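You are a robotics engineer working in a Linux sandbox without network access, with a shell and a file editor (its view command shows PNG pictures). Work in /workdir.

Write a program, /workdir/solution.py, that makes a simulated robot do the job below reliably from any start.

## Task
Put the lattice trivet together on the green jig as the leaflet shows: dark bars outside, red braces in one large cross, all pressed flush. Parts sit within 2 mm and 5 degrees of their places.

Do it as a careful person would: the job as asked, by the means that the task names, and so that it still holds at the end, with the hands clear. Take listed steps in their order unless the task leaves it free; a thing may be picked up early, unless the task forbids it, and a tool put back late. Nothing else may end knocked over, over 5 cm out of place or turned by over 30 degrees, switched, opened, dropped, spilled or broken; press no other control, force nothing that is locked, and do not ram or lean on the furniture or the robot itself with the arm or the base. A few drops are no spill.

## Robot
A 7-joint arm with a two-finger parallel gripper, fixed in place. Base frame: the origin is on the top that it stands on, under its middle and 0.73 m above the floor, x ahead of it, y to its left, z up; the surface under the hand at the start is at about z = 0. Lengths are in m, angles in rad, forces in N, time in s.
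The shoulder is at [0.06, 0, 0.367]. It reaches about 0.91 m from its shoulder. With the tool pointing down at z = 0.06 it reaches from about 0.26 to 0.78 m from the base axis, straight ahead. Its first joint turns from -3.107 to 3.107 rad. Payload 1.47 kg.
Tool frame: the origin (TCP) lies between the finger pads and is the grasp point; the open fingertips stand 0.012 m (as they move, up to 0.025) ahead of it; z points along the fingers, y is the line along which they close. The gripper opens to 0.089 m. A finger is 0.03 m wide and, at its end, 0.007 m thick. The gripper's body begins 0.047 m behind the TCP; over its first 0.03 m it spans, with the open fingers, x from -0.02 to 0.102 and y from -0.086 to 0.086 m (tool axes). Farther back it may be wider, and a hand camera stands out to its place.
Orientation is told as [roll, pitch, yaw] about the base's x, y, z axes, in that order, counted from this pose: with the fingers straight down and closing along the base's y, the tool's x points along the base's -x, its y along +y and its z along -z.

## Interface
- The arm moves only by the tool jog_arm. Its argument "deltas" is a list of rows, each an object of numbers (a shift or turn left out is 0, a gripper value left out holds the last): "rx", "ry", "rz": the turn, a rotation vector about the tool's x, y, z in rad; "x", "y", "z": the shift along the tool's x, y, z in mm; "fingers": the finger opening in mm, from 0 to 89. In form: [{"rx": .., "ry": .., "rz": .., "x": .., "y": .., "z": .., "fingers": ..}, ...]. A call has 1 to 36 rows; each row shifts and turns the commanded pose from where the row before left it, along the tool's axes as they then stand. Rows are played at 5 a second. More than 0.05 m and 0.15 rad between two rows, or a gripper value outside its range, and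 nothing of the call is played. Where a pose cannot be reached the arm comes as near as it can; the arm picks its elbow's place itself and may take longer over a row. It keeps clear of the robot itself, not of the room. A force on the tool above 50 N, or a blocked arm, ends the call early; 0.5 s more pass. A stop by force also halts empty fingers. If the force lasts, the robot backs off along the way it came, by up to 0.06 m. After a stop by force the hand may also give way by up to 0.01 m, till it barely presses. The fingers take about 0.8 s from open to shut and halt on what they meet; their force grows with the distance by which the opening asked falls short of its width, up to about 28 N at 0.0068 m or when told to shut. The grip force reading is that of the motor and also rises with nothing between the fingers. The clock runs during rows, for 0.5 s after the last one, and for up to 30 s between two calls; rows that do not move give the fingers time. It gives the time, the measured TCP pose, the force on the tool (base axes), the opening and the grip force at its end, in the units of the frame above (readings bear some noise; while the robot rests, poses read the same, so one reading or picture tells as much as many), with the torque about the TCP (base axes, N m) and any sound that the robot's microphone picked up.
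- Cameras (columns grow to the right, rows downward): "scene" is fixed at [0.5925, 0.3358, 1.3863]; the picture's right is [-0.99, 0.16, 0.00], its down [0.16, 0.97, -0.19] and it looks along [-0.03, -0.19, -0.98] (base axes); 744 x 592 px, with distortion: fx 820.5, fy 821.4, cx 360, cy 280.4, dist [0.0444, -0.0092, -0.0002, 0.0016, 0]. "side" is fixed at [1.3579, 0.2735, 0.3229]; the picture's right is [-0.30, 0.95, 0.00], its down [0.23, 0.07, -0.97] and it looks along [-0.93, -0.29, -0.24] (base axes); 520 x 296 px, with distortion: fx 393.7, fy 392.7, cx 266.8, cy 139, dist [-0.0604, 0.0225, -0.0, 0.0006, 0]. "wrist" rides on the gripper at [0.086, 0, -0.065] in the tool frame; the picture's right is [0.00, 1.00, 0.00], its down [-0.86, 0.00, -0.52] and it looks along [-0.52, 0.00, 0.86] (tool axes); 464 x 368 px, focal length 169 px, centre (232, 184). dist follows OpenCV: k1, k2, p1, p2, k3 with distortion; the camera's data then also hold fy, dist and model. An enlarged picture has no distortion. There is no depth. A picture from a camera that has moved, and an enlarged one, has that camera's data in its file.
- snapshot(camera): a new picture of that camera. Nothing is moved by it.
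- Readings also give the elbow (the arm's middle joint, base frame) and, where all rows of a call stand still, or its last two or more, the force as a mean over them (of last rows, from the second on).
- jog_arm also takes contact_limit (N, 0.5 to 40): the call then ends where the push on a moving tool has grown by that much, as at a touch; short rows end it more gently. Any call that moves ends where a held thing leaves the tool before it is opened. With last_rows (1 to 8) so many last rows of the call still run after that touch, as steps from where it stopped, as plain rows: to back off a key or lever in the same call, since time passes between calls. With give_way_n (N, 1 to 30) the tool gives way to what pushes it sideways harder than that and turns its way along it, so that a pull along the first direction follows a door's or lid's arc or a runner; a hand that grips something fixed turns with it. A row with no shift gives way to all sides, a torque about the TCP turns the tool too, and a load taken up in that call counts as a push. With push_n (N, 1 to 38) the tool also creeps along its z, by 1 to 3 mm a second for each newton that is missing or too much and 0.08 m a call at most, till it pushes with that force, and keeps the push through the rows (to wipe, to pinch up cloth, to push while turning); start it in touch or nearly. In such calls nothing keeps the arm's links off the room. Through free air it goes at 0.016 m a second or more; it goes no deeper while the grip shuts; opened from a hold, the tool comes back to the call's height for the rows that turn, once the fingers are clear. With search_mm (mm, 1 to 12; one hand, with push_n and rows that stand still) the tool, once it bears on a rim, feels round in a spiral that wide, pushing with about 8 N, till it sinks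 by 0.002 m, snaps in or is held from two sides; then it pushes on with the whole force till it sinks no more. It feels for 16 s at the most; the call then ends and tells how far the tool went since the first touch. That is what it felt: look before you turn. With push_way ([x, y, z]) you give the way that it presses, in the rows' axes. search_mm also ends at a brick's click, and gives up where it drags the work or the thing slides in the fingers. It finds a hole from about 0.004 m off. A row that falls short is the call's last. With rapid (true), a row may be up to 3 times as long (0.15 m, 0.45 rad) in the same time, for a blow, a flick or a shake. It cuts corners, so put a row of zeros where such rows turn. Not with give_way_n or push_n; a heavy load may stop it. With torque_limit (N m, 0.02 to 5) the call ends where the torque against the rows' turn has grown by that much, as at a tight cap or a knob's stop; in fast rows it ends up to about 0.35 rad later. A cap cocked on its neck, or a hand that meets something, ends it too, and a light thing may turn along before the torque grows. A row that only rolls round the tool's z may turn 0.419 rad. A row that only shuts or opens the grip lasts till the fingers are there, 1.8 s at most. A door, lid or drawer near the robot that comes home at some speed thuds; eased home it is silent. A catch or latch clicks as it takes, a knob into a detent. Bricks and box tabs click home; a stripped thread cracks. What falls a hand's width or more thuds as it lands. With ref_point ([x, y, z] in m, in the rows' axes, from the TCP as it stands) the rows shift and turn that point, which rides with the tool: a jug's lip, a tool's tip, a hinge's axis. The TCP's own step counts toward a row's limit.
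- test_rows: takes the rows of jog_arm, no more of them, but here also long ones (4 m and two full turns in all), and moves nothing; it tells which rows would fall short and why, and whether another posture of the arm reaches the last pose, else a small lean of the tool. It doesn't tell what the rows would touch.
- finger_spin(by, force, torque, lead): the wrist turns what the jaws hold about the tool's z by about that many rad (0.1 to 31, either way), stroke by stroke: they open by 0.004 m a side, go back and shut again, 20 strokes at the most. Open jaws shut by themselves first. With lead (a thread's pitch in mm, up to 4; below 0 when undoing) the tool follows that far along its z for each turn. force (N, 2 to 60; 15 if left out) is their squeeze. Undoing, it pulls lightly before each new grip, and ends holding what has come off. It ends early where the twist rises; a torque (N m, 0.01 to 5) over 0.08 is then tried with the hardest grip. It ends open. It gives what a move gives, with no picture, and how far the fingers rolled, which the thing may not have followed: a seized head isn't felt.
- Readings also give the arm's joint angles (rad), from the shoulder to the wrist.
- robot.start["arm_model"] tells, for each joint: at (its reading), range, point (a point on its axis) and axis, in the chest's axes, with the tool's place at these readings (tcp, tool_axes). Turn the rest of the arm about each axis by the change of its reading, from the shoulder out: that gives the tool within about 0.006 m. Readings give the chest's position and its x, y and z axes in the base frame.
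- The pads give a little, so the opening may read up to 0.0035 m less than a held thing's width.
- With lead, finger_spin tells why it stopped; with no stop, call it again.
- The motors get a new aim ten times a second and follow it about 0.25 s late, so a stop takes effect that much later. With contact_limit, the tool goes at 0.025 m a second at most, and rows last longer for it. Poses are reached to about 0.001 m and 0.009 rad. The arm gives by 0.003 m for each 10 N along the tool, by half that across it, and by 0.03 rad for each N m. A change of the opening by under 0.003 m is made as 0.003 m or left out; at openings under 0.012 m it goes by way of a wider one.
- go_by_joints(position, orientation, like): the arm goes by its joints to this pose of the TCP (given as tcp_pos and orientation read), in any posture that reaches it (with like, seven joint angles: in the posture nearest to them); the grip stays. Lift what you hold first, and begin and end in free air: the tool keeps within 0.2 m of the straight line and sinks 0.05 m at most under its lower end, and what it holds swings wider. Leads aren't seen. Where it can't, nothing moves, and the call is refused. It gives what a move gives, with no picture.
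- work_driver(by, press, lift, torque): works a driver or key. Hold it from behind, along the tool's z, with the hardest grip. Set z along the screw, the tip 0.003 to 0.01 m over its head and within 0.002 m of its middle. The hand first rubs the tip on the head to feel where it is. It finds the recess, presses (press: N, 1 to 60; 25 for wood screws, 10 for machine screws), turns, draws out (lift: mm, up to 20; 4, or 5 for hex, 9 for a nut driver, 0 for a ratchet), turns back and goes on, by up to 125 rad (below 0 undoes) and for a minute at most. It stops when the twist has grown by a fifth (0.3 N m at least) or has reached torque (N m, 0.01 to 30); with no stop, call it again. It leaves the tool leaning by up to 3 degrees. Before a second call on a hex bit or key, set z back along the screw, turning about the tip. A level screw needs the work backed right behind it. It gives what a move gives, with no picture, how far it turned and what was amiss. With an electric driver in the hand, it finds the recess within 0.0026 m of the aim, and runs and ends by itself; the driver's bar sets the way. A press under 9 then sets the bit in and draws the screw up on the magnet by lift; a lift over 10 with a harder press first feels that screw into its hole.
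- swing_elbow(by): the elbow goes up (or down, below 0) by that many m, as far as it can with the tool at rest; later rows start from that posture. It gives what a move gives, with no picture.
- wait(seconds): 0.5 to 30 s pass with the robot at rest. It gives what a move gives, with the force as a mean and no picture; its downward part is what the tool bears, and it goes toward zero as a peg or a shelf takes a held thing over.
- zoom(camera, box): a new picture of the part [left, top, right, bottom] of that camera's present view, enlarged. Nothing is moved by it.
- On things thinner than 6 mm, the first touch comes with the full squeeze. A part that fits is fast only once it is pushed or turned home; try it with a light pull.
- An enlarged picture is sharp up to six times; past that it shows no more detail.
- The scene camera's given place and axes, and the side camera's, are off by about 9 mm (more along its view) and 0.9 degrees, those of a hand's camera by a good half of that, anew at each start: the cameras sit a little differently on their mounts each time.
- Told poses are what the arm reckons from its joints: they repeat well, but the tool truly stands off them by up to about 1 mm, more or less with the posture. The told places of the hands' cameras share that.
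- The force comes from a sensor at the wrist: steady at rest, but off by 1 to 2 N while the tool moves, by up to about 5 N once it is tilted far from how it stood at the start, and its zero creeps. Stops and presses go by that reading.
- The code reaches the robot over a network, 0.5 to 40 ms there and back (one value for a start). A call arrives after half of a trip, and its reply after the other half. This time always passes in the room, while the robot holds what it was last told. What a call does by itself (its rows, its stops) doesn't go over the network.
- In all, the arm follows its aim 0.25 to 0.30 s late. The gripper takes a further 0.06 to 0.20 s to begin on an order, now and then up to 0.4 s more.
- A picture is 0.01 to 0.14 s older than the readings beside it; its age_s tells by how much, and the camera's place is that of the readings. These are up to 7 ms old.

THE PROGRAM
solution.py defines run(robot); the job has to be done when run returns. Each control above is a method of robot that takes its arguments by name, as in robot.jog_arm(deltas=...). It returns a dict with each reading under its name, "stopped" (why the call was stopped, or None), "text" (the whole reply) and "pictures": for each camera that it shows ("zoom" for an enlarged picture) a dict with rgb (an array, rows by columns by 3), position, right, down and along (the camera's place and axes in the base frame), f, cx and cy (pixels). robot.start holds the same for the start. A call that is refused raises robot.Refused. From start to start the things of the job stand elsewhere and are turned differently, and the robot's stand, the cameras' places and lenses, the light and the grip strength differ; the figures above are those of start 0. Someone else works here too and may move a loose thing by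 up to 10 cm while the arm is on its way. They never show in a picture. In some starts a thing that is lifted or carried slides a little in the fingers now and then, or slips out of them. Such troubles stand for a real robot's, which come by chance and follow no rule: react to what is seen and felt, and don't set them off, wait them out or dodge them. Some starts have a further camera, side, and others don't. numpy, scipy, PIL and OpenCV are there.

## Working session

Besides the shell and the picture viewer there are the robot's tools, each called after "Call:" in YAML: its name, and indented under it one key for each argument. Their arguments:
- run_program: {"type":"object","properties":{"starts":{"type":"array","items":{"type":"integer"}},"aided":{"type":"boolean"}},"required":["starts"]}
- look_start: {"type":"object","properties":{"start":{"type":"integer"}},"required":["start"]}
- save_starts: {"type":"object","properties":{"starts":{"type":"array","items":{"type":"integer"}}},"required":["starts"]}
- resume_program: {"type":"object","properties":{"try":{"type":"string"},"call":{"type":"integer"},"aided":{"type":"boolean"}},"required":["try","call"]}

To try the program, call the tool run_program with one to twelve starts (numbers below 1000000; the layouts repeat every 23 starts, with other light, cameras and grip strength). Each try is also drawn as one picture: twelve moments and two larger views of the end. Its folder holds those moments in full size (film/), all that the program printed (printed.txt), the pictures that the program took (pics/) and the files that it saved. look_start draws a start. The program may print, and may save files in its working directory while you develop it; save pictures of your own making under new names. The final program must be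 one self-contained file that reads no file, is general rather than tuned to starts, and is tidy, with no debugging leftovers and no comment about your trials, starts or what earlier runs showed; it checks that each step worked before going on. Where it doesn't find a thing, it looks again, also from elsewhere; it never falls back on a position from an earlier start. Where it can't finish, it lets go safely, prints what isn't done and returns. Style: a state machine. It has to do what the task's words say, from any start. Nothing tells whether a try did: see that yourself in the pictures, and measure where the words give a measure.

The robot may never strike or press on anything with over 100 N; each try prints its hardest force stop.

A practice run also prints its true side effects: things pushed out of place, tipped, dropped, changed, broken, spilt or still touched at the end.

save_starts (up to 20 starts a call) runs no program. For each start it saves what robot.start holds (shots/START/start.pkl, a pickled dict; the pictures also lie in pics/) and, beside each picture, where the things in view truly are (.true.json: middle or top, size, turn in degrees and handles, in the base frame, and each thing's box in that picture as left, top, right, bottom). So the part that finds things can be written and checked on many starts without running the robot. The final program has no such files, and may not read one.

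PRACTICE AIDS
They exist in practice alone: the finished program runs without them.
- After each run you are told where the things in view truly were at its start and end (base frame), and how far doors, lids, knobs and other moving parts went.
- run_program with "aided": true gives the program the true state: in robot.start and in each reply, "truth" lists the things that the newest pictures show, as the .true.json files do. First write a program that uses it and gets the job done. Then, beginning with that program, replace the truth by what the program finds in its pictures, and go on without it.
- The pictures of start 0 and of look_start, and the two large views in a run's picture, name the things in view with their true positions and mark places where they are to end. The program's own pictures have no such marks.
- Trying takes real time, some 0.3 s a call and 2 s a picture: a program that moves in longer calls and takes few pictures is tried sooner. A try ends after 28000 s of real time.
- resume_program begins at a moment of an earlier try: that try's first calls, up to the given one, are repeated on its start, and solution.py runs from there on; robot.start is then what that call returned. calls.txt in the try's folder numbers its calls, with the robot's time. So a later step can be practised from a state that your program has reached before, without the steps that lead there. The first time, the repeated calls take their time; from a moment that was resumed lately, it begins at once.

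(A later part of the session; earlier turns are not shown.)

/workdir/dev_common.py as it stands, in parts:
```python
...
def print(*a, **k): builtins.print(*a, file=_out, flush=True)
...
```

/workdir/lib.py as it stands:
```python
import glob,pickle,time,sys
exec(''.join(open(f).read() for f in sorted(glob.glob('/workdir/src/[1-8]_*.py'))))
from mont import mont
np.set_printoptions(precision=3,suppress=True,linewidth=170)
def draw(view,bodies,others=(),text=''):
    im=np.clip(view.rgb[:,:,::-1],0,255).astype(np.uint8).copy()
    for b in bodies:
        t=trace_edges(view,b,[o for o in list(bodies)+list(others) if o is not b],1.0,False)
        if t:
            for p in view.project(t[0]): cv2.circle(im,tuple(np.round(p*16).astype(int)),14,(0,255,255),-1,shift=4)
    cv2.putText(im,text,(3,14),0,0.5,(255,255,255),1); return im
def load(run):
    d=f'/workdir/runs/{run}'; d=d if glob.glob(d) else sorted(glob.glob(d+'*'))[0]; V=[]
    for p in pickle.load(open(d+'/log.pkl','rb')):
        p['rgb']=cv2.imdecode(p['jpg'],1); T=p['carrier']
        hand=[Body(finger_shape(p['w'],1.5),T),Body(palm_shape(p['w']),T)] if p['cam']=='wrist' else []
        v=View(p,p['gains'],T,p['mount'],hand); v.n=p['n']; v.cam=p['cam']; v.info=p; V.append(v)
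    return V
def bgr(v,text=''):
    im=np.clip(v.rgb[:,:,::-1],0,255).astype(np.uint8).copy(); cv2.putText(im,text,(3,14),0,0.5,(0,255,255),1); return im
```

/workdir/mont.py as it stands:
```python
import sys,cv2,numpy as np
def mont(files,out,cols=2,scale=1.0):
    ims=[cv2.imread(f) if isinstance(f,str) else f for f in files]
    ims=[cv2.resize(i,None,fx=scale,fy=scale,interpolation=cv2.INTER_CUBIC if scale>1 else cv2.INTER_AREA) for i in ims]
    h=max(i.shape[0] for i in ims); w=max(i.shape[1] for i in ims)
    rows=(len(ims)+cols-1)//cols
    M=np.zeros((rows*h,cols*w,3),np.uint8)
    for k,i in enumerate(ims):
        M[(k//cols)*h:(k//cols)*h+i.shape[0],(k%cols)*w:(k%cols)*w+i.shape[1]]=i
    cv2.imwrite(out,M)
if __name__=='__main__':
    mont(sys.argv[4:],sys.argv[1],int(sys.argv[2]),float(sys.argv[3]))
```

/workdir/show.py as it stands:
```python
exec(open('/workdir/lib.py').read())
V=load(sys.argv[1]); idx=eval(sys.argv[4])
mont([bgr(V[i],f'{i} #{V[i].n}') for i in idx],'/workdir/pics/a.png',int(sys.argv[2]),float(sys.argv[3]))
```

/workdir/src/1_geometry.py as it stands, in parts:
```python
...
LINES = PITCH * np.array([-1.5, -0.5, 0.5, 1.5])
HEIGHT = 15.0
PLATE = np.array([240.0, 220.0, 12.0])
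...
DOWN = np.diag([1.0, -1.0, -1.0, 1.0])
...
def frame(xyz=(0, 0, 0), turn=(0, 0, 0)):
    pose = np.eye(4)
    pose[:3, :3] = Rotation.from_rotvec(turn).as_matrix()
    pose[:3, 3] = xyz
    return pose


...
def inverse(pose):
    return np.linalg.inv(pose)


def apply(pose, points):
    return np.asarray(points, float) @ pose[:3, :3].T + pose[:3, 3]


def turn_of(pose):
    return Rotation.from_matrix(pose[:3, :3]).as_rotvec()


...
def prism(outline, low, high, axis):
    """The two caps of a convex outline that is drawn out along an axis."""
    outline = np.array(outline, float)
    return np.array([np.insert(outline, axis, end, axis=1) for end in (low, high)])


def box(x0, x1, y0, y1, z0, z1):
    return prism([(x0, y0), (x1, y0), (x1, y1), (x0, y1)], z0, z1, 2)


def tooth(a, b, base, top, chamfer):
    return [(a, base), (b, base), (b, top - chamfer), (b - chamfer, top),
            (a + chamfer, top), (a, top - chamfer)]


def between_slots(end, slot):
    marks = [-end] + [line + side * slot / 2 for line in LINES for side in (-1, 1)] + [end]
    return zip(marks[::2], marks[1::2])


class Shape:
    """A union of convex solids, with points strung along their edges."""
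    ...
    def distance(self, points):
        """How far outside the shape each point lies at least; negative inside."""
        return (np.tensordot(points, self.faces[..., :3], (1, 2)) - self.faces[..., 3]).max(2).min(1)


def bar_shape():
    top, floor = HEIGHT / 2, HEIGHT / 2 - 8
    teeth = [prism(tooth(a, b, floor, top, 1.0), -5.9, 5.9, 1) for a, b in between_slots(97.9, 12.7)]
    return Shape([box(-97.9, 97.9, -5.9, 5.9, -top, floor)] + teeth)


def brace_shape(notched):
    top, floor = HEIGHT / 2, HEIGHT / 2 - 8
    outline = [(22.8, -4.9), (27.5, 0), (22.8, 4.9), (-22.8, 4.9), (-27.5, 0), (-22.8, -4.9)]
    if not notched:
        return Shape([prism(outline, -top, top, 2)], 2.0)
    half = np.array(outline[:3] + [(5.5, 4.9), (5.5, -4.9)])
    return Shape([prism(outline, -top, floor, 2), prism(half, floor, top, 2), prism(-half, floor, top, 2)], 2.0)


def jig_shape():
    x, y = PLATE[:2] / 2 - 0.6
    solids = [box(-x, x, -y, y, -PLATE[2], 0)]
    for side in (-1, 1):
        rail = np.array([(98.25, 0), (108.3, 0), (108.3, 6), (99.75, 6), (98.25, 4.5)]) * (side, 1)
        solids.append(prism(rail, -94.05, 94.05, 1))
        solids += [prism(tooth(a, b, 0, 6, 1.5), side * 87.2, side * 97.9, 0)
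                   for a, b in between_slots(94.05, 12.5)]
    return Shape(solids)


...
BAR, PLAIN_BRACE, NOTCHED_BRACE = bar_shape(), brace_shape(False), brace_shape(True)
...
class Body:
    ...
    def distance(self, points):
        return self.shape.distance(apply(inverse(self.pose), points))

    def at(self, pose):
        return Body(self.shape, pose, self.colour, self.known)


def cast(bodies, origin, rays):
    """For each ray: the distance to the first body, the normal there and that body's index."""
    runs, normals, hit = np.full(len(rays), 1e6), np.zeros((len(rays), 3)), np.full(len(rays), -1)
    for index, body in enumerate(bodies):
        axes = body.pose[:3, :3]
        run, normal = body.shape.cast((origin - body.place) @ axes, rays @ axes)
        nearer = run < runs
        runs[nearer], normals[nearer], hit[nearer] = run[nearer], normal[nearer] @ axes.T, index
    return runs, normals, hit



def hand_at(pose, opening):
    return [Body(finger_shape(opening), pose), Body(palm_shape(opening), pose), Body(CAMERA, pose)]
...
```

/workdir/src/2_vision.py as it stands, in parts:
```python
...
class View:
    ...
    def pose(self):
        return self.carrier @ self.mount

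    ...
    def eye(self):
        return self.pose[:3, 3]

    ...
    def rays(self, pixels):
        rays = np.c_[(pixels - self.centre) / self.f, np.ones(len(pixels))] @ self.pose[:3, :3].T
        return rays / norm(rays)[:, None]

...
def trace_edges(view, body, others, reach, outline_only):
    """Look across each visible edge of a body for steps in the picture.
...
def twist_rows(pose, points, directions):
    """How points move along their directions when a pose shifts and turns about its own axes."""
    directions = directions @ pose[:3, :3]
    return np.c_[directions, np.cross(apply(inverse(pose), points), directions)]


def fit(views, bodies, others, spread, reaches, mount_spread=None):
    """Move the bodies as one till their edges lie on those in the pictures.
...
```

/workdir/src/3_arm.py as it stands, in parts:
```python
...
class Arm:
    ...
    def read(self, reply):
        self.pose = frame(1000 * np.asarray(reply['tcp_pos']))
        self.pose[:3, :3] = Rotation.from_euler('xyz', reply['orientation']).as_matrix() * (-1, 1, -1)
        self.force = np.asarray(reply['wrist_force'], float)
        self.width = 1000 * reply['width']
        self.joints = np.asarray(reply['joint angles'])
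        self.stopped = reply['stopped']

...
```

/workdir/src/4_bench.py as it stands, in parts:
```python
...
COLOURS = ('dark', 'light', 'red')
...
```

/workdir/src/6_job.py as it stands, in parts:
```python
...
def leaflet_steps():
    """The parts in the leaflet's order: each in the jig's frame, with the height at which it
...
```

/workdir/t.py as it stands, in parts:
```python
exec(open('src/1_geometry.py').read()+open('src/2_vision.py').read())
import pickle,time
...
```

```bash
cd /workdir && ls runs/012_start7 runs/012_start7/film && grep -n -A400 'STEP' runs/012_start7/log.txt | grep -v "^.*test" | grep -E "STEP|held|group|err|above|contact_limit|Trace|grasp " | cut -c1-230
```

```text
runs/012_start7:
calls.txt
check.pkl
film
film.png
log.pkl
log.txt
pics
printed.txt
solution.py

runs/012_start7/film:
00_0s.png
01_19s.png
02_39s.png
03_57s.png
04_76s.png
05_93s.png
06_120s.png
07_144s.png
08_173s.png
09_209s.png
10_249s.png
11_281s.png
16:STEP lower dark bar
26-grasp [681.434  -0.482  30.629   0.437   0.      0.   ] 24 [ 0.     0.    22.642]
30-   #49 jog n10 {'contact_limit': 6} [ 663.9 -315.6   30.8] F [-0.3, 0.0, 0.0] w 23.9 M [0.01, -0.05, -0.01] t 57.4  {'mean force': [-0.11, -0.01, 0.08]}
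33-    held 0.81 0.05 [-0.145  0.078 22.83 ] d [-0.099  0.078  0.615] [-2.323 -1.651  1.261]
35-    held 0.7 0.028 [-0.903  0.081 22.697] d [-0.758  0.002 -0.133] [-0.712  9.314 -0.684]
36-    group 0.66 [-0.023 -0.134  0.164] [-0.85  -1.305  0.746]
37-    err [ 1.663  1.067 10.868] [3.307 7.388 6.476]
39-    held 0.69 0.033 [-1.616  0.084 22.943] d [-0.713  0.003  0.246] [-0.709  1.512 -0.173]
40-    group 0.65 [-0.084 -0.043 -0.046] [ 0.422 -0.873  0.556]
41-    err [ 0.499  0.288 11.146] [ 2.466  1.685 -2.13 ]
42-   #63 jog n22 {'contact_limit': 4} [ 400.4 -220.9   47.7] F [-0.7, 0.3, 0.6] w 12.0 M [0.0, -0.05, 0.02] t 70.2 stopped in row 7: the force on the tool changed by as much as was asked; the commanded pose now lies on the row's 
43-  above seat 5.449694796164167 aim 5.3719462380127965
44-   #64 jog n16 {'contact_limit': 10} [ 400.1 -220.9   47.2] F [-0.5, 0.2, 0.3] w 12.0 M [0.0, -0.03, 0.01] t 71.8 stopped in row 5: the force on the tool changed by as much as was asked; the commanded pose now lies on the row's
45-  above seat 4.9496947961641595 aim 4.894376729512338
46-   #65 jog n15 {'contact_limit': 20} [ 399.6 -220.9   45.4] F [-0.6, 0.5, 1.1] w 12.0 M [0.04, -0.05, -0.03] t 74.4 stopped in row 10: the force on the tool changed by as much as was asked; the commanded pose now lies on the ro
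47-  above seat 3.1496947961641695 aim 2.910626463433516
51:STEP lower dark bar
55-grasp [664.665  -0.311  30.715   0.336   0.      0.   ] 24 [-0.    -0.    22.625]
59-   #80 jog n10 {'contact_limit': 6} [ 692.9 -202.6   31.3] F [-0.1, -0.1, 0.2] w 25.2 M [0.02, -0.01, -0.01] t 89.7  {'mean force': [-0.03, -0.01, 0.2]}
62-    held 0.87 0.011 [ 0.331  0.08  22.584] d [ 0.204  0.08  -0.204] [-4.053  0.785  0.425]
64-    held 0.9 0.056 [ 1.06   0.094 22.125] d [ 0.728  0.013 -0.459] [-1.684  2.684 -0.282]
65-    group 0.62 [-0.169  0.165  0.011] [-0.012 -1.398  0.19 ]
66-    err [ 0.019  0.403 10.8  ] [3.329 0.497 3.417]
68-    held 0.91 0.063 [ 1.044  0.089 22.084] d [-0.015 -0.005 -0.041] [-1.291 -0.7   -0.185]
69-    group 0.66 [-0.18   0.179 -0.045] [ 0.01  -1.824  0.103]
70-    err [ 0.09   0.002 11.301] [ 1.547 -3.74  -2.635]
71-   #94 jog n22 {'contact_limit': 4} [ 398.7 -376.5   42.9] F [-0.3, 0.0, 0.7] w 12.0 M [0.02, -0.01, -0.01] t 104.0 stopped in row 13: the force on the tool changed by as much as was asked; the commanded pose now lies on the ro
72-  above seat 1.396212543627179 aim 1.3777441168493283
73-   #95 jog n12 {'contact_limit': 10} [ 398.7 -376.5   42.9] F [0.1, -0.3, 0.4] w 12.0 M [0.04, 0.01, 0.02] t 105.9 stopped in row 7: the force on the tool changed by as much as was asked; the commanded pose now lies on the row'
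74-  above seat 1.396212543627179 aim 0.9088569110068647
75-   #96 jog n11 {'contact_limit': 20} [ 398.8 -376.6   42.9] F [-0.2, 0.2, 1.3] w 12.0 M [0.06, 0.02, 0.06] t 108.5 stopped in row 10: the force on the tool changed by as much as was asked; the commanded pose now lies on the row
76-  above seat 1.396212543627179 aim 0.4139204159509262
80:STEP lower light bar
84-grasp [595.214  -0.865  31.097   1.1     0.      0.   ] 24 [ 0.     0.    22.594]
88-   #111 jog n11 {'contact_limit': 6} [ 446.9 -452.1   31.2] F [-0.1, -0.2, 0.1] w 25.2 M [0.04, -0.02, 0.0] t 126.5  {'mean force': [-0.11, -0.13, 0.13]}
91-    held 0.91 0.019 [ 0.539  0.077 22.263] d [ 0.646  0.077 -0.193] [ 1.225  2.735 -0.549]
93-    held 0.87 0.017 [ 0.554  0.062 22.326] d [ 0.015 -0.015  0.063] [1.012 0.517 0.129]
94-    group 0.51 [-0.337  0.815  0.204] [-0.082 -0.983 -0.357]
95-    err [-0.062  1.063 12.244] [10.311 -1.257  1.625]
97-    held 0.86 0.017 [ 0.551  0.052 22.28 ] d [-0.003 -0.01  -0.046] [0.734 0.072 0.162]
98-    group 0.52 [-0.43   0.642  0.189] [ 0.25  -1.373 -0.187]
99-    err [ 0.123  0.039 11.211] [4.478 3.579 1.478]
100-   #125 jog n22 {'contact_limit': 4} [ 399.2 -272.8   46.1] F [0.4, 0.1, -0.2] w 12.0 M [0.04, -0.04, 0.01] t 139.8 stopped in row 10: the force on the tool changed by as much as was asked; the commanded pose now lies on the r
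101-  above seat 4.21252419329624 aim 4.394992583082185
102-   #126 jog n15 {'contact_limit': 10} [ 398.9 -272.6   43.2] F [0.3, 0.5, 1.1] w 12.0 M [0.05, -0.01, 0.01] t 141.9 stopped in row 8: the force on the tool changed by as much as was asked; the commanded pose now lies on the ro
103-  above seat 1.312524193296241 aim 1.534609679293986
104-   #127 jog n12 {'contact_limit': 20} [ 398.9 -272.6   43.1] F [-0.2, 0.7, 1.4] w 12.0 M [0.04, 0.01, -0.03] t 144.2 stopped in row 9: the force on the tool changed by as much as was asked; the commanded pose now lies on the r
105-  above seat 1.2125241932962396 aim 1.057879195329292
109:STEP lower light bar
129-grasp [586.587  -0.168  30.904  -0.19    0.      0.   ] 24 [ 0.     0.    22.486]
133-   #167 jog n10 {'contact_limit': 6} [639.1 -98.   31.1] F [0.2, -0.1, 0.2] w 25.2 M [0.02, 0.03, -0.01] t 189.0  {'mean force': [0.03, -0.08, 0.06]}
136-    held 0.86 0.058 [ 0.071  0.053 22.067] d [ 0.712  0.053 -0.364] [ 0.909  5.933 -0.028]
138-    held 0.84 0.018 [ 0.132  0.058 22.109] d [0.061 0.005 0.042] [-0.236 -0.112  0.392]
139-    group 0.6 [-0.454  0.042  0.358] [ 1.861  0.426 -0.04 ]
140-    err [ 0.858  0.39  10.341] [-4.04  -1.942  2.199]
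142-    held 0.84 0.018 [ 0.163  0.05  22.099] d [ 0.031 -0.009 -0.01 ] [ 0.143 -0.064 -0.023]
143-    group 0.6 [-0.231 -0.119  0.448] [ 1.394  0.521 -0.26 ]
144-    err [-0.625  0.068 11.575] [ 2.197  3.423 -1.294]
145-   #181 jog n22 {'contact_limit': 4} [ 399.4 -324.3   42.9] F [0.0, -0.3, 0.5] w 12.0 M [0.04, 0.02, 0.0] t 204.3 stopped in row 13: the force on the tool changed by as much as was asked; the commanded pose now lies on the row
146-  above seat 0.873691977781327 aim 1.0918326843424353
147-   #182 jog n12 {'contact_limit': 10} [ 399.4 -324.3   42.9] F [-0.2, 0.1, 0.9] w 12.0 M [0.04, 0.03, -0.03] t 206.1 stopped in row 6: the force on the tool changed by as much as was asked; the commanded pose now lies on the r
148-  above seat 0.873691977781327 aim 0.6372410501253114
149-   #183 jog n11 {'contact_limit': 20} [ 399.7 -324.5   42.8] F [-0.1, 0.0, 1.6] w 12.0 M [0.04, 0.13, 0.08] t 208.6 stopped in row 10: the force on the tool changed by as much as was asked; the commanded pose now lies on the r
150-  above seat 0.7736919777813256 aim 0.1573943251183465
154:STEP upper dark bar
155-grasp [282.373  -0.977  32.294  -0.524   0.      0.   ] 24 [ 0.     0.    24.948]
159-   #193 jog n10 {'contact_limit': 6} [ 218.8 -234.2   32.8] F [-0.1, -0.1, 0.2] w 25.2 M [0.04, -0.01, 0.0] t 220.8  {'mean force': [0.03, -0.13, 0.19]}
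162-    held 0.99 0.051 [ 0.057  0.06  24.584] d [ 0.29   0.06  -0.145] [ 0.715  2.388 -0.716]
164-    held 0.98 0.032 [-0.013  0.068 24.587] d [-0.07   0.008  0.002] [-0.097  0.946  0.288]
165-    group 0.63 [-0.492 -0.116  0.279] [ 0.705 -1.179  0.287]
166-    err [ -0.714  -0.277 -20.789] [-1.027 -1.176 -5.255]
168-    held 0.97 0.023 [ 0.029  0.046 24.565] d [ 0.042 -0.022 -0.021] [-0.139  0.189  0.527]
169-    group 0.61 [-0.319 -0.092  0.314] [ 0.399 -0.9    0.305]
170-    err [ -0.206   0.107 -19.798] [0.171 2.993 4.832]
171-   #207 jog n29 {'contact_limit': 4} [ 321.  -298.5   45.3] F [-0.2, 0.2, 1.0] w 12.0 M [-0.09, 0.01, -0.01] t 235.9 stopped in row 22: the force on the tool changed by as much as was asked; the commanded pose now lies on the 
172-  above seat 0.8983568982382621 aim 0.9483597630726166
173-   #208 jog n11 {'contact_limit': 10} [ 321.  -298.5   45.2] F [-0.1, 0.1, 0.9] w 12.0 M [-0.04, 0.03, -0.02] t 237.6 stopped in row 6: the force on the tool changed by as much as was asked; the commanded pose now lies on the 
174-  above seat 0.7983568982382607 aim 0.45122866512413395
175-   #209 jog n11 {'contact_limit': 20} [ 321.1 -298.6   45. ] F [-0.3, 0.5, 1.6] w 12.0 M [-0.1, 0.02, -0.03] t 240.1 stopped in row 9: the force on the tool changed by as much as was asked; the commanded pose now lies on the r
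176-  above seat 0.598356898238265 aim -0.018284038493874277
180:STEP upper dark bar
183-grasp [242.73   -1.599  32.412  -0.546   0.      0.   ] 24 [ 0.     0.    24.917]
187-   #224 jog n10 {'contact_limit': 6} [  53.4 -242.6   33. ] F [0.1, -0.2, 0.1] w 24.8 M [0.04, 0.03, -0.02] t 254.7  {'mean force': [0.07, -0.23, 0.11]}
190-    held 1.0 0.035 [-0.065  0.053 24.55 ] d [ 0.305  0.053 -0.253] [-0.027  3.323  0.656]
192-    held 0.96 0.02 [-0.337 -0.001 23.914] d [-0.272 -0.054 -0.636] [ 0.096  7.565 -0.889]
193-    group 0.79 [-0.287  0.459  0.762] [ 0.647 -0.745 -0.568]
194-    err [  0.377   0.47  -19.868] [-2.556 -6.986 -2.295]
196-    held 0.95 0.029 [-0.414 -0.004 23.869] d [-0.077 -0.003 -0.045] [ 0.042  3.195 -0.226]
197-    group 0.81 [0.04  0.37  0.849] [ 0.48  -0.776 -0.448]
198-    err [ -0.011   0.025 -20.232] [-3.796 -4.963 -3.071]
199-   #238 jog n31 {'contact_limit': 4} [ 476.8 -299.1   51.7] F [0.0, -0.2, -0.1] w 12.0 M [0.06, 0.0, -0.02] t 272.1 stopped in row 15: the force on the tool changed by as much as was asked; the commanded pose now lies on the r
200-  above seat 7.635214212305456 aim 7.466763099309318
201-   #239 jog n18 {'contact_limit': 10} [ 477.5 -299.2   44.8] F [-0.3, 0.1, 0.9] w 12.0 M [0.09, 0.02, 0.01] t 275.2 stopped in row 13: the force on the tool changed by as much as was asked; the commanded pose now lies on the r
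202-  above seat 0.7352142123054506 aim 0.7000542433614925
203-   #240 jog n11 {'contact_limit': 20} [ 477.5 -299.2   44.8] F [-0.4, 0.2, 0.4] w 12.0 M [-0.01, -0.02, -0.01] t 277.8 stopped in row 10: the force on the tool changed by as much as was asked; the commanded pose now lies on th
204-  above seat 0.7352142123054506 aim 0.21671789650807227
```

View /workdir/start0/pics/000_scene.png

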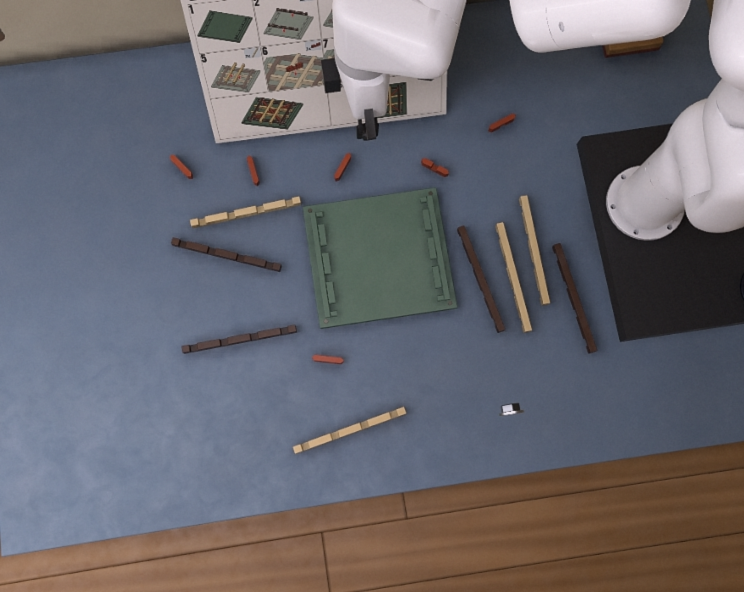

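```bash
cd /workdir && python3 -c "
exec(open('lib.py').read())
V=load('012')
print([(i,v.n) for i,v in enumerate(V)])
"
```

```text
[(0, 2), (1, 5), (2, 9), (3, 10), (4, 11), (5, 12), (6, 14), (7, 15), (8, 16), (9, 17), (10, 19), (11, 20), (12, 21), (13, 22), (14, 25), (15, 27), (16, 30), (17, 31), (18, 32), (19, 33), (20, 36), (21, 37), (22, 38), (23, 41), (24, 42), (25, 43), (26, 46), (27, 47), (28, 52), (29, 53), (30, 56), (31, 57), (32, 58), (33, 60), (34, 61), (35, 62), (36, 68), (37, 69), (38, 72), (39, 73), (40, 74), (41, 77), (42, 78), (43, 83), (44, 84), (45, 87), (46, 88), (47, 89), (48, 91), (49, 92), (50, 93), (51, 99), (52, 100), (53, 103), (54, 104), (55, 105), (56, 108), (57, 109), (58, 114), (59, 115), (60, 118), (61, 119), (62, 120), (63, 122), (64, 123), (65, 124), (66, 130), (67, 131), (68, 134), (69, 135), (70, 136), (71, 139), (72, 140), (73, 141), (74, 144), (75, 145), (76, 146), (77, 149), (78, 150), (79, 151), (80, 154), (81, 155), (82, 156), (83, 159), (84, 160), (85, 161), (86, 164), (87, 165), (88, 170), (89, 171), (90, 174), (91, 175), (92, 176), (93, 178), (94, 179), (95, 180), (96, 186), (97, 187), (98, 190), (99, 191), (100, 196), (101, 197), (102, 200), (103, 201), (104, 202), (105, 204), (106, 205), (107, 206), (108, 212), (109, 213), (110, 216), (111, 217), (112, 218), (113, 221), (114, 222), (115, 227), (116, 228), (117, 231), (118, 232), (119, 233), (120, 235), (121, 236), (122, 237), (123, 243), (124, 244)]
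```

View /workdir/runs/012_start7/film.png

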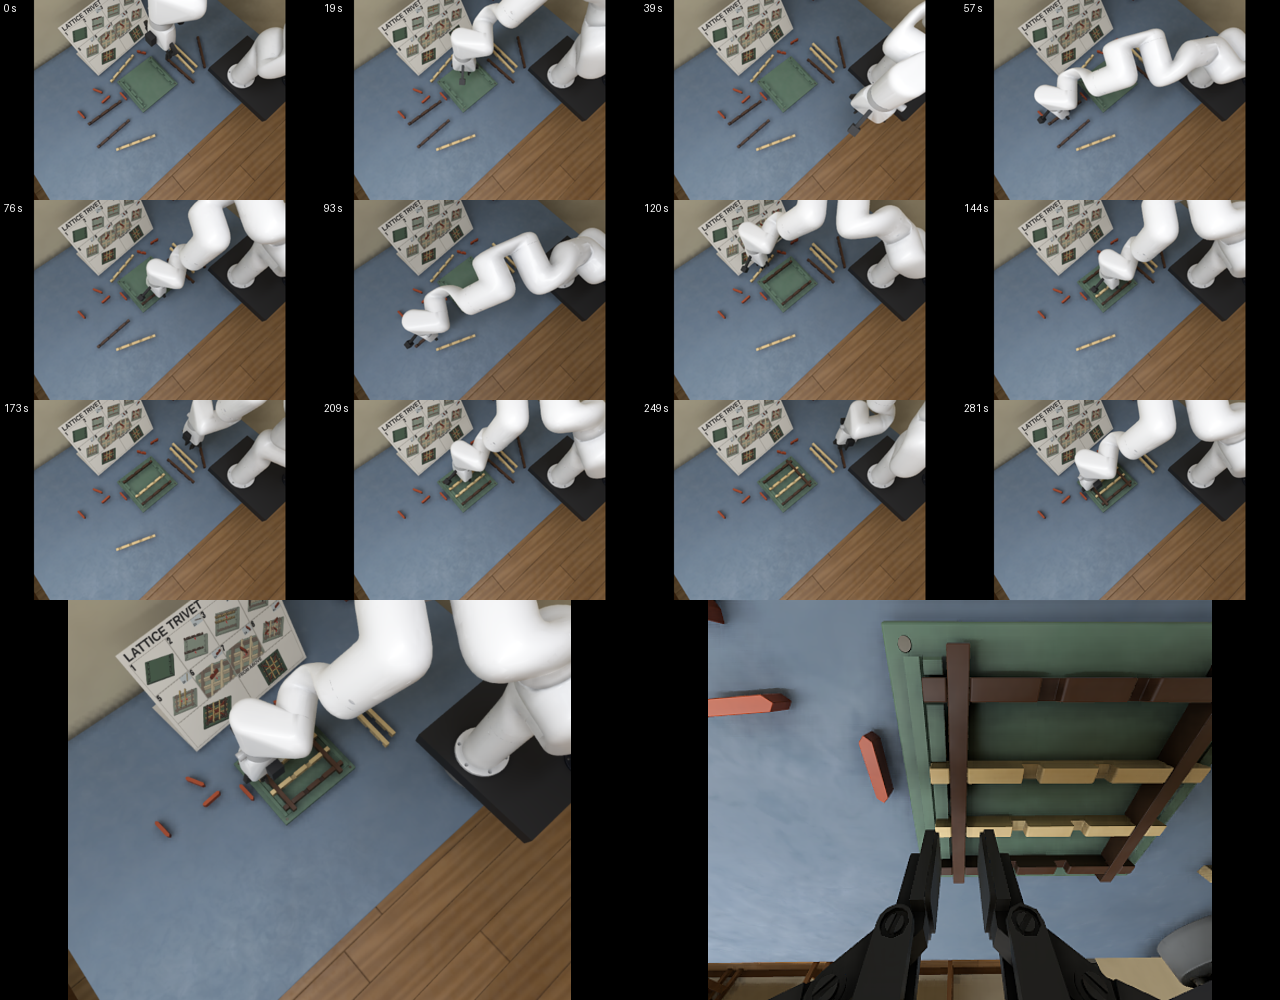

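```bash
cd /workdir && python3 show.py 012 3 1.0 "[28,29,30,33,34,35,36,37,51]"
```

```text
(no output)
```

View /workdir/pics/a.png

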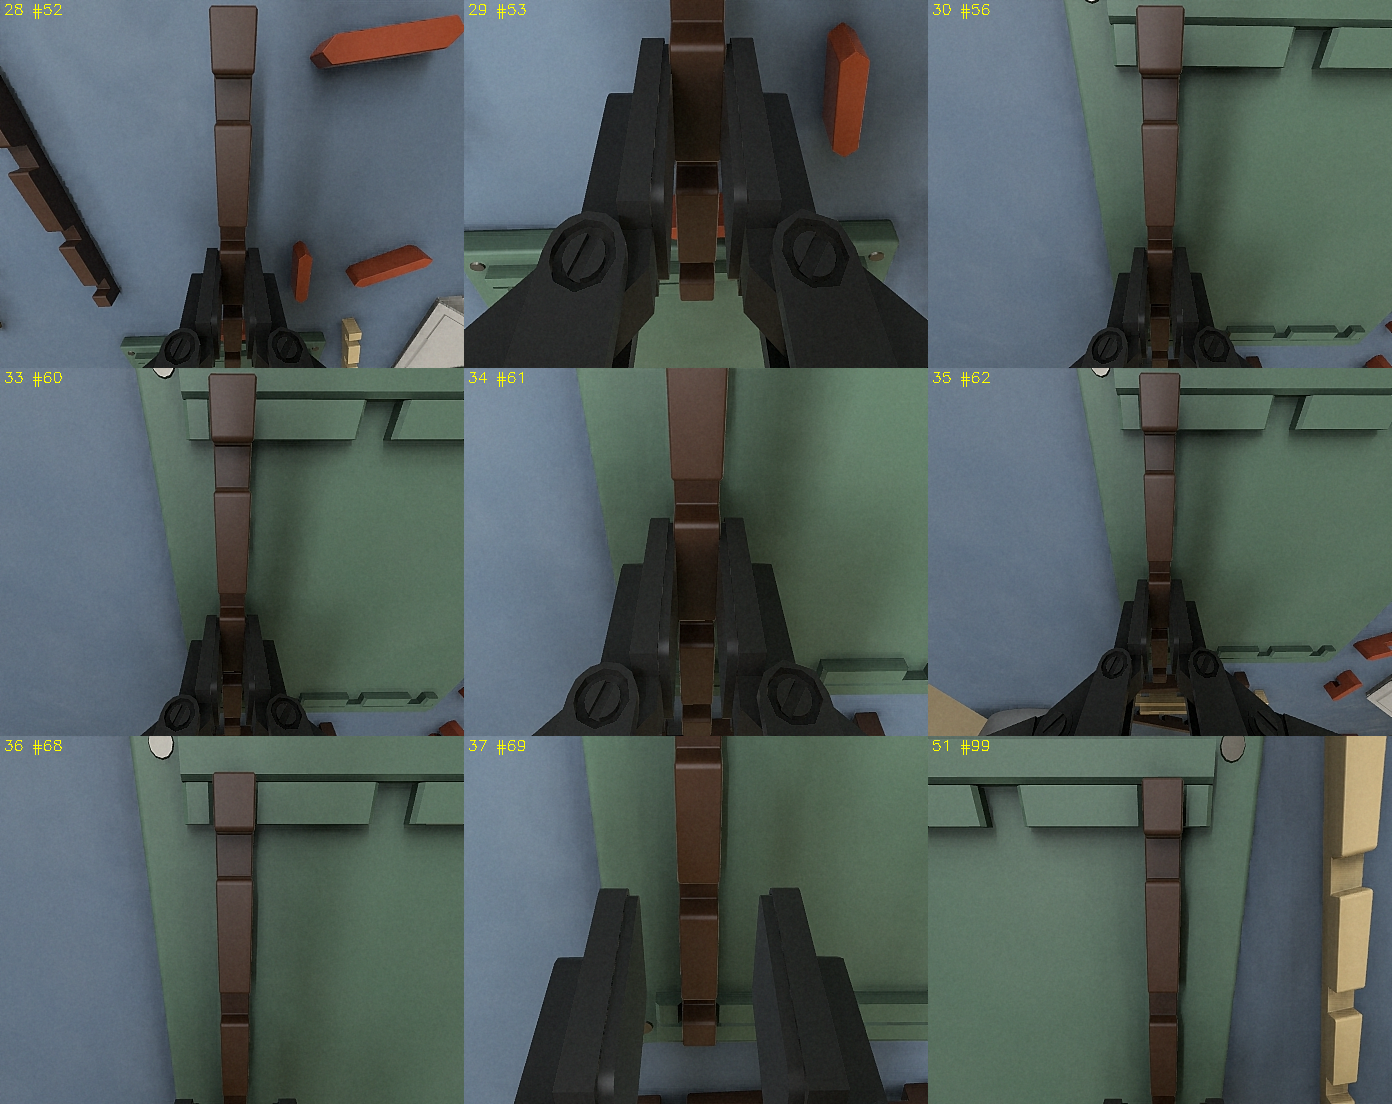

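```bash
cd /workdir && grep -E " id |jig|refit" runs/012_start7/log.txt | cut -c1-200; python3 show.py 012 2 1.5 "[20,21,68,69]"
```

```text
    jig 0.8940338379341051 [ 398.652 -298.541   11.934] [-0.    -0.001 -3.141] [-5.279 -1.134 12.754] [-0.007  0.008  0.005]
    refit light 0.55 0.122 [2.672 2.527 0.519]
    refit light 0.12 0.302 [-11.367  -7.947   0.203]
    id dark [ 217.9 -234.1    7.3] [0.165 0.145 0.006 0.228]
    refit red 0.93 0.0 [-1.044  0.74  -0.221]
    refit red 0.98 0.0 [-0.562  0.063  0.288]
    refit red 0.0 0.0 [-0.006  0.008 -0.001]
    id dark [ 663.9 -315.7    8. ] [0.03  0.109 0.143 0.383]
    refit dark 0.94 0.004 [-0.111  0.351  0.698]
    refit light 0.98 0.008 [-0.689 -0.818 -0.003]
    id dark [ 692.8 -203.3    8.1] [0.039 0.266 0.144 0.198]
    refit dark 0.91 0.006 [0.331 0.185 0.419]
    refit red 0.83 0.027 [-1.809  1.516  0.388]
    id light [ 446.3 -452.9    8.5] [0.018 0.214 0.137 0.096]
    refit light 0.92 0.002 [0.646 0.485 0.34 ]
    refit dark 0.56 0.122 [2.994 2.143 0.126]
    refit light 0.54 0.112 [2.44  2.364 0.304]
    refit light 0.15 0.348 [-5.952  2.983 -0.229]
    id light [ 169.1 -276.3    7.8] [0.151 0.125 0.001 0.179]
    refit light 0.56 0.08 [-0.097 -0.083  0.3  ]
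    id light [ 150.6 -338.6    7.4] [0.638 0.718 0.724 0.7  ]
    refit light 0.57 0.07 [-0.144 -0.496  0.302]
    id light [ 154.  -336.1    7.5] [0.706 0.693 0.692 0.696]
    refit light 0.61 0.084 [-0.133  0.112  0.032]
    id light [ 147.8 -343.2    5.7] [0.639 0.628 0.614 0.579]
    refit dark 0.51 0.015 [-2.546 -4.64   0.62 ]
    id light [ 137.4 -287.3    8. ] [0.152 0.198 0.006 0.113]
    id light [638.3 -98.2   8.4] [0.028 0.099 0.141 0.219]
    refit light 0.92 0.0 [ 0.156 -0.257  0.245]
    refit dark 1.0 0.0 [0.45  0.085 0.823]
    id dark [  53.  -242.6    7.5] [0.14  0.128 0.008 0.191]
    refit dark 1.0 0.0 [0.377 0.46  0.701]
```

View /workdir/pics/a.png

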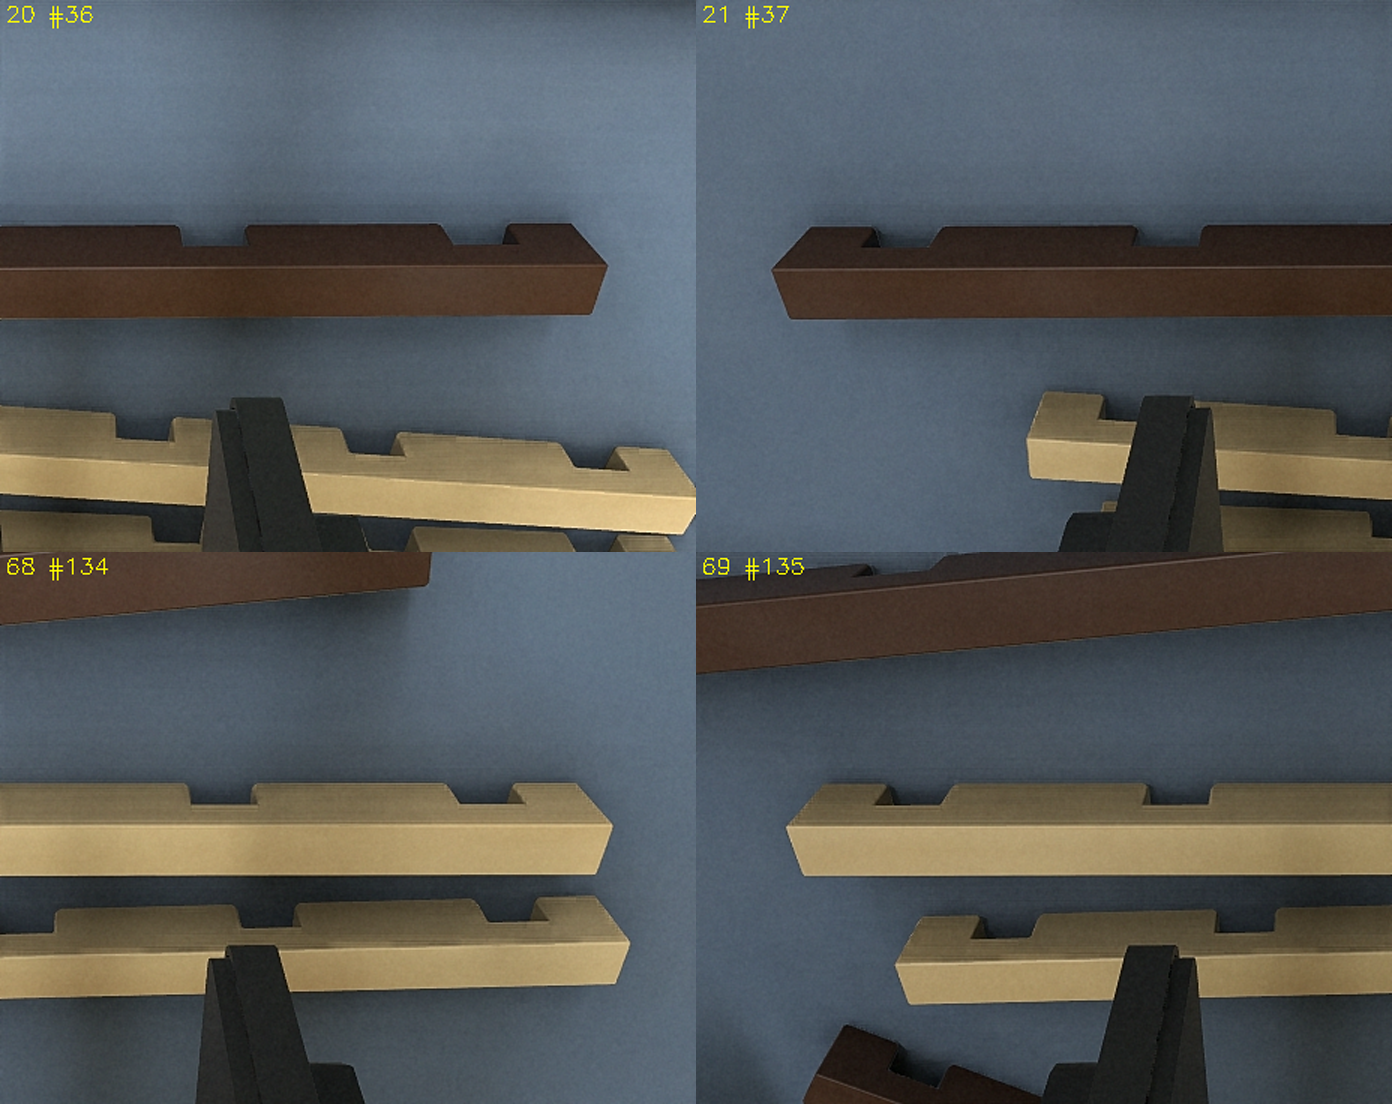

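```bash
cd /workdir && cat t6.py | head -40; ls runs/011_start0* runs/011_start1 2>/dev/null; ls runs | tr '\n' ' '; nproc
```

```text
exec(open('lib.py').read())
import io,contextlib
for s in (1,2,3,4,5,6,7,8,9,10,11,23):
    V=load(f'011_start{s}'); W=pickle.load(open(f'runs/011_start{s}/world.pkl','rb'))
    B=[Body(globals()[n],T,c) for n,T,c in W]; J=B[0]; S=[v for v in V if v.cam=='scene']
    for v in S[:3]: v.carrier=S[3].carrier
    lf=find_leaflet(S[:3],J,0); lf2=find_leaflet(S[3:7],J,0)
    fur=[Body(STAND,np.eye(4)),lf]
    n=[len(find_parts(S[3:7],c,J.place,560,7.7,fur,[J])) for c in COLOURS]
    parts=[b for b in B if b.colour in COLOURS]; false=0; ids=[]
    groups={}
    for k,v in enumerate(V):
        if v.cam=='wrist' and k>16: groups.setdefault(tuple(v.carrier[:3,3]),[]).append(v)
    for G in groups.values():
        c=G[0].eye+G[0].rays(G[0].size[None]/2)[0]*(G[0].eye[2]-7)/-G[0].rays(G[0].size[None]/2)[0][2]
        for col in COLOURS:
            for T in find_parts(G,col,c,170,7.7,fur,[J]):
                if not any(p.colour==col and p.distance(T[None,:3,3])[0]<8 for p in parts): false+=1; print('  new',col,T[:2,3])
        p=min(parts,key=lambda p:p.distance(c[None])[0])
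        if p.distance(c[None])[0]<25:
            f=io.StringIO()
            with contextlib.redirect_stdout(f): q=identify(G,p,[o for o in parts if o is not p]+[J],J.place[2]-12)
            sc=sorted(map(float,f.getvalue().split('[')[-1].strip()[:-1].split()))
            ids.append('%s%d/%d%s'%(p.colour[0],100*sc[0],100*(sc[1]-sc[0]),'' if q and q.shape is p.shape and q.pose[2,2]*p.pose[2,2]>0.5 else '!'))
    print(s,(inverse(J.pose)@lf.pose)[:2,3].round(),(inverse(J.pose)@lf2.pose)[:2,3].round(),n,false,' '.join(ids))
runs/011_start1:
calls.txt
film
film.png
log.pkl
pics
printed.txt
solution.py
world.pkl
002_start0 003_start0 004_start0 005_start0 006_start0 007_start0 008_start0 009_start0 010_start0 011_start1 011_start10 011_start11 011_start2 011_start23 011_start3 011_start4 011_start5 011_start6 011_start7 011_start8 011_start9 012_start7 2
```

```bash
cd /workdir && cat > t7.py <<'EOF'
exec(open('lib.py').read())
from scipy.spatial import cKDTree
def bar_s(p):
    H,L,Wd,N,D,C=p; top=H/2; floor=H/2-D
    return Shape([box(-L,L,-Wd,Wd,-top,floor)]+[prism(tooth(a,b,floor,top,C),-Wd,Wd,1) for a,b in between_slots(L,N)])
def brace_s(p,notched):
    H,L,Wd,S,N,D=p; top=H/2; floor=H/2-D
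    o=[(S,-Wd),(L,0),(S,Wd),(-S,Wd),(-L,0),(-S,-Wd)]
    if not notched: return Shape([prism(o,-top,top,2)],2.0)
    half=np.array(o[:3]+[(N,Wd),(N,-Wd)])
    return Shape([prism(o,-top,floor,2),prism(half,floor,top,2),prism(-half,floor,top,2)],2.0)
items=[]
for s in (1,2,4,5,7,9,10,23):
    V=load(f'011_start{s}'); W=pickle.load(open(f'runs/011_start{s}/world.pkl','rb'))
    B=[Body(globals()[n],T,c) for n,T,c in W]; J=B[0]; parts=[b for b in B if b.colour in COLOURS]
    groups={}
    for k,v in enumerate(V):
        if v.cam=='wrist' and k>16: groups.setdefault(tuple(v.carrier[:3,3]),[]).append(v)
    for G in groups.values():
        c=G[0].eye+G[0].rays(G[0].size[None]/2)[0]*(G[0].eye[2]-7)/-G[0].rays(G[0].size[None]/2)[0][2]
        p=min(parts,key=lambda p:p.distance(c[None])[0])
        if p.distance(c[None])[0]<25: items.append((G[:-1],p.at(p.pose),[o for o in parts if o is not p]+[J],p.shape))
for kind,p0 in (('dark',[16,97.9,5.9,12.7,8,1.0]),('light',[16,97.9,5.9,12.7,8,1.0]),('red',[16,27.5,4.9,22.8,5.5,8])):
    p0=np.array(p0,float)
    for it in range(3):
        A=np.zeros((6,6)); g=np.zeros(6); n=0; sup=[]
        for G,b,oth,sh in items:
            if b.colour!=kind: continue
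            mk=(lambda p:bar_s(p)) if sh is BAR else (lambda p:brace_s(p,sh is NOTCHED_BRACE))
            b.shape=mk(p0); dP=[]
            for k in range(6):
                q=p0.copy(); q[k]+=1e-4; dP.append((mk(q).points-b.shape.points)/1e-4)
            dP=np.array(dP)
            sup.append(fit(G,[b],oth,(2,2,1,.005,.005,.02),(2,1.2,0.8)))
            R,M=[],[]
            for v in G:
                t=trace_edges(v,b,oth,0.8,False)
                if not t: continue
                pts,ac,off,st=t; i=cKDTree(b.shape.points).query(apply(inverse(b.pose),pts))[1]
                ok=(st[:,0]>0)&(np.abs(off[:,0])<0.9)
                R.append(np.c_[twist_rows(b.pose,pts,ac),np.einsum('knj,nj->nk',dP[:,i],ac@b.pose[:3,:3])][ok]); M.append(off[ok,0])
            if not R: continue
            R=np.vstack(R); M=np.concatenate(M); w=1/(1+(M/0.4)**2)
            N=(R.T*w)@R+np.diag(np.r_[1e-3,1e-3,1,1e4,1e4,1,np.zeros(6)]); r=R.T@(w*M)
            K=N[6:,:6]@np.linalg.inv(N[:6,:6]); A+=N[6:,6:]-K@N[:6,6:]; g+=r[6:]-K@r[:6]; n+=1
        p0+=np.linalg.solve(A+np.eye(6)*0.5,g); print(kind,n,np.mean(sup).round(2),p0, 0.2/np.sqrt(np.diag(A)+1e-6))
EOF
time python3 t7.py
```

```text
dark 30 0.83 [15.493 98.016  5.79  12.855  8.132  0.689] [0.015 0.019 0.004 0.014 0.018 0.014]
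dark 30 0.95 [15.442 97.933  5.764 12.963  8.134  0.426] [0.012 0.018 0.003 0.015 0.015 0.015]
dark 30 0.96 [15.429 97.828  5.754 13.059  8.129  0.255] [0.012 0.018 0.003 0.015 0.015 0.013]
light 33 0.94 [15.626 97.957  5.851 12.872  8.111  0.391] [0.013 0.017 0.003 0.013 0.015 0.016]
light 33 0.98 [15.577 97.96   5.849 12.976  8.12   0.156] [0.012 0.015 0.003 0.011 0.014 0.01 ]
light 33 0.99 [15.57  97.956  5.849 13.007  8.117  0.088] [0.012 0.015 0.003 0.012 0.014 0.01 ]
red 48 0.94 [15.514 27.552  4.789 22.944  5.39   8.09 ] [0.017 0.009 0.005 0.009 0.018 0.037]
red 48 0.98 [15.489 27.559  4.77  22.993  5.341  8.121] [0.015 0.009 0.005 0.01  0.018 0.036]
red 48 0.98 [15.478 27.558  4.768 23.001  5.316  8.125] [0.015 0.009 0.005 0.01  0.018 0.036]
real	0m29.054s
user	0m28.680s
sys	0m0.555s
```

```bash
cd /workdir && python3 - <<'EOF'
import re
s=open('src/1_geometry.py').read()
s=s.replace("HEIGHT = 15.0","HEIGHT = 16.0")
old=s[s.index("def bar_shape():"):s.index("def jig_shape():")]
new='''def bar_shape():
    """A bar as it shows in pictures: its rounded edges make it look a little smaller than it is."""
    teeth = [box(a, b, -5.8, 5.8, -0.35, 7.75) for a, b in between_slots(97.9, 13.0)]
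    return Shape([box(-97.9, 97.9, -5.8, 5.8, -7.75, -0.35)] + teeth)


def brace_shape(notched):
    outline = [(23, -4.8), (27.55, 0), (23, 4.8), (-23, 4.8), (-27.55, 0), (-23, -4.8)]
    if not notched:
        return Shape([prism(outline, -7.75, 7.75, 2)], 2.0)
    half = np.array(outline[:3] + [(5.35, 4.8), (5.35, -4.8)])
    return Shape([prism(outline, -7.75, -0.35, 2), prism(half, -0.35, 7.75, 2), prism(-half, -0.35, 7.75, 2)], 2.0)


'''
s=s.replace(old,new).replace("return runs, normals, hit\n\n\n\n","return runs, normals, hit\n\n\n")
open('src/1_geometry.py','w').write(s)
EOF
cat > t8.py <<'EOF'
exec(open('lib.py').read())
V=load('012'); C=pickle.load(open('runs/012_start7/check.pkl','rb'))
SH=globals()
def thaw(o):
    if isinstance(o, tuple): return SH[o[1]] if o[0] == '@shape' else Body(thaw(o[1]), *o[2:])
    if isinstance(o, list): return [thaw(x) for x in o]
    if isinstance(o, dict): return {k: thaw(x) for k, x in o.items()}
    return o
C=[thaw(c) for c in C.values()]; J=C[0]['bench']['jig']; steps=leaflet_steps()
rng=np.random.default_rng(0)
for k,first in enumerate((28,43,58,88,100,115)):
    st=steps[k]; placed=[s.part.at(J.pose@s.part.pose) for s in steps[:k]]
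    print(st.name)
    for idx in ([first,first+1],[first+2,first+3,first+4],[first+5,first+6,first+7]):
        G=[V[i] for i in idx]; T=G[0].carrier; res=[]
        for t in range(4):
            held=frame((0,0,22.3 if k<4 else 24.2))@(DOWN if k<4 else np.eye(4))
            held=frame((rng.normal()*1.5,0,rng.normal()*1),(0,rng.normal()*.01,0))@held
            p=Body(BAR,T@held,st.part.colour)
            spread=np.r_[3,.7,3,.01,.05,.01]
            s=fit(G,[p],[J]+placed,spread,(4,2,1.2,0.8,0.8)); h=inverse(T)@p.pose
            res.append(np.r_[s,h[:3,3],1000*h[2,0],1000*h[1,0],1000*h[2,1]])
        res=np.array(res); print('  ',res.mean(0),res.std(0).round(2))
        if len(idx)==3:
            g=[x.at(x.pose) for x in [J]+placed]
            s=fit(G,g,[p],(1.5,1.5,0.7,0.002,0.002,0.003),(2,1.2,0.8,0.8)); d=inverse(J.pose)@g[0].pose; print('      group',round(s,2),d[:3,3],1000*turn_of(d))
EOF
time python3 t8.py
```

```text
lower dark bar
   [ 0.708  1.93   0.051 22.142 -5.548  1.466  2.512] [0.01 0.19 0.   0.18 1.09 0.01 0.8 ]
   [  0.855   1.066   0.065  21.964 -14.259   0.693   2.552] [0.01 0.31 0.   0.07 0.85 0.02 0.17]
      group 0.66 [-0.023 -0.134  0.164] [-0.85  -1.305  0.746]
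   [  0.844   0.89    0.058  21.974 -16.169   0.574   2.429] [0.01 0.34 0.   0.09 0.7  0.01 0.03]
      group 0.65 [-0.084 -0.043 -0.046] [ 0.424 -0.873  0.555]
lower dark bar
   [ 0.893  1.08   0.075 22.223 -1.655  0.345  3.845] [0.02 0.82 0.   0.07 2.87 0.01 0.28]
   [ 0.854  1.067  0.068 21.663  0.162  0.173  3.202] [0.01 0.02 0.   0.13 1.49 0.06 0.17]
      group 0.71 [-0.19   0.176 -0.028] [ 0.01  -2.072 -0.168]
   [ 0.818  0.742  0.047 22.074 -4.991  0.062  3.011] [0.   0.35 0.   0.01 0.99 0.02 0.23]
      group 0.69 [-0.263  0.152  0.029] [ 0.049 -1.497  0.188]
lower light bar
   [ 0.807  0.964  0.1   21.748 -6.604 -1.174 -1.69 ] [0.   0.6  0.   0.18 2.37 0.02 0.07]
   [ 0.888  0.917  0.055 21.683 -6.23  -0.305 -0.982] [0.01 0.91 0.   0.03 1.48 0.09 0.23]
      group 0.61 [-0.426 -0.464  0.559] [-1.796  0.861  2.318]
   [ 0.888  0.938  0.055 21.675 -7.589 -0.264 -1.185] [0.   0.91 0.01 0.02 1.35 0.02 0.63]
      group 0.6 [-0.437  0.213 -0.236] [ 0.561 -1.548 -0.279]
lower light bar
   [ 0.905  1.29   0.055 21.77   0.848 -0.02   0.597] [0.01 0.8  0.   0.06 2.95 0.03 0.14]
   [ 0.845  0.011  0.074 22.015 -7.779  0.086  0.104] [0.01 1.14 0.01 0.32 2.69 0.11 0.12]
      group 0.73 [-0.561  0.087 -0.169] [-1.295 -1.28   0.232]
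   [ 0.878  1.421  0.035 21.665 -4.036  0.464  0.247] [0.02 0.88 0.   0.07 1.33 0.06 0.07]
      group 0.74 [-0.299 -0.094 -0.115] [-1.06  -0.943  0.133]
upper dark bar
   [ 1.    -0.246  0.059 24.059 -6.087 -0.731  0.355] [0.   0.   0.   0.   0.06 0.   0.  ]
   [ 0.979 -0.321  0.054 24.033 -6.464 -0.356  0.005] [0.   0.01 0.   0.   0.16 0.   0.01]
      group 0.71 [-0.394 -0.003 -0.162] [ 0.552 -1.494 -0.173]
   [ 0.95   0.899  0.047 23.922 -4.117 -0.057 -0.02 ] [0.   1.17 0.   0.16 2.67 0.03 0.01]
      group 0.7 [-0.195  0.017 -0.167] [ 0.492 -1.125  0.042]
upper dark bar
   [  1.     -0.359   0.053  24.046 -11.48    0.375  -0.041] [0.   0.   0.   0.01 0.08 0.   0.  ]
   [  0.963   0.373  -0.01   23.29  -15.952  -0.183   0.147] [0.01 0.99 0.   0.11 2.19 0.03 0.22]
      group 0.84 [-0.479  0.413  0.065] [ 0.426 -1.29   0.078]
   [  0.955  -0.433  -0.015  23.245 -20.951  -0.685  -0.208] [0.01 0.48 0.   0.07 1.01 0.02 0.04]
      group 0.84 [-0.132  0.352  0.203] [ 0.44  -1.292  0.104]
real	0m12.346s
user	0m12.436s
sys	0m0.108s
```

```bash
cd /workdir && grep -ciE "click|sound|thud" runs/012_start7/log.txt; python3 - <<'EOF'
exec(open('lib.py').read())
ims=[]
for s in (23,1,2,3,4,5,6,7,8,9,10,11):
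    V=load(f'011_start{s}'); ims.append(bgr(V[15],str(s)))
mont(ims,'pics/a.png',4,0.6)
EOF
```

```text
0
```

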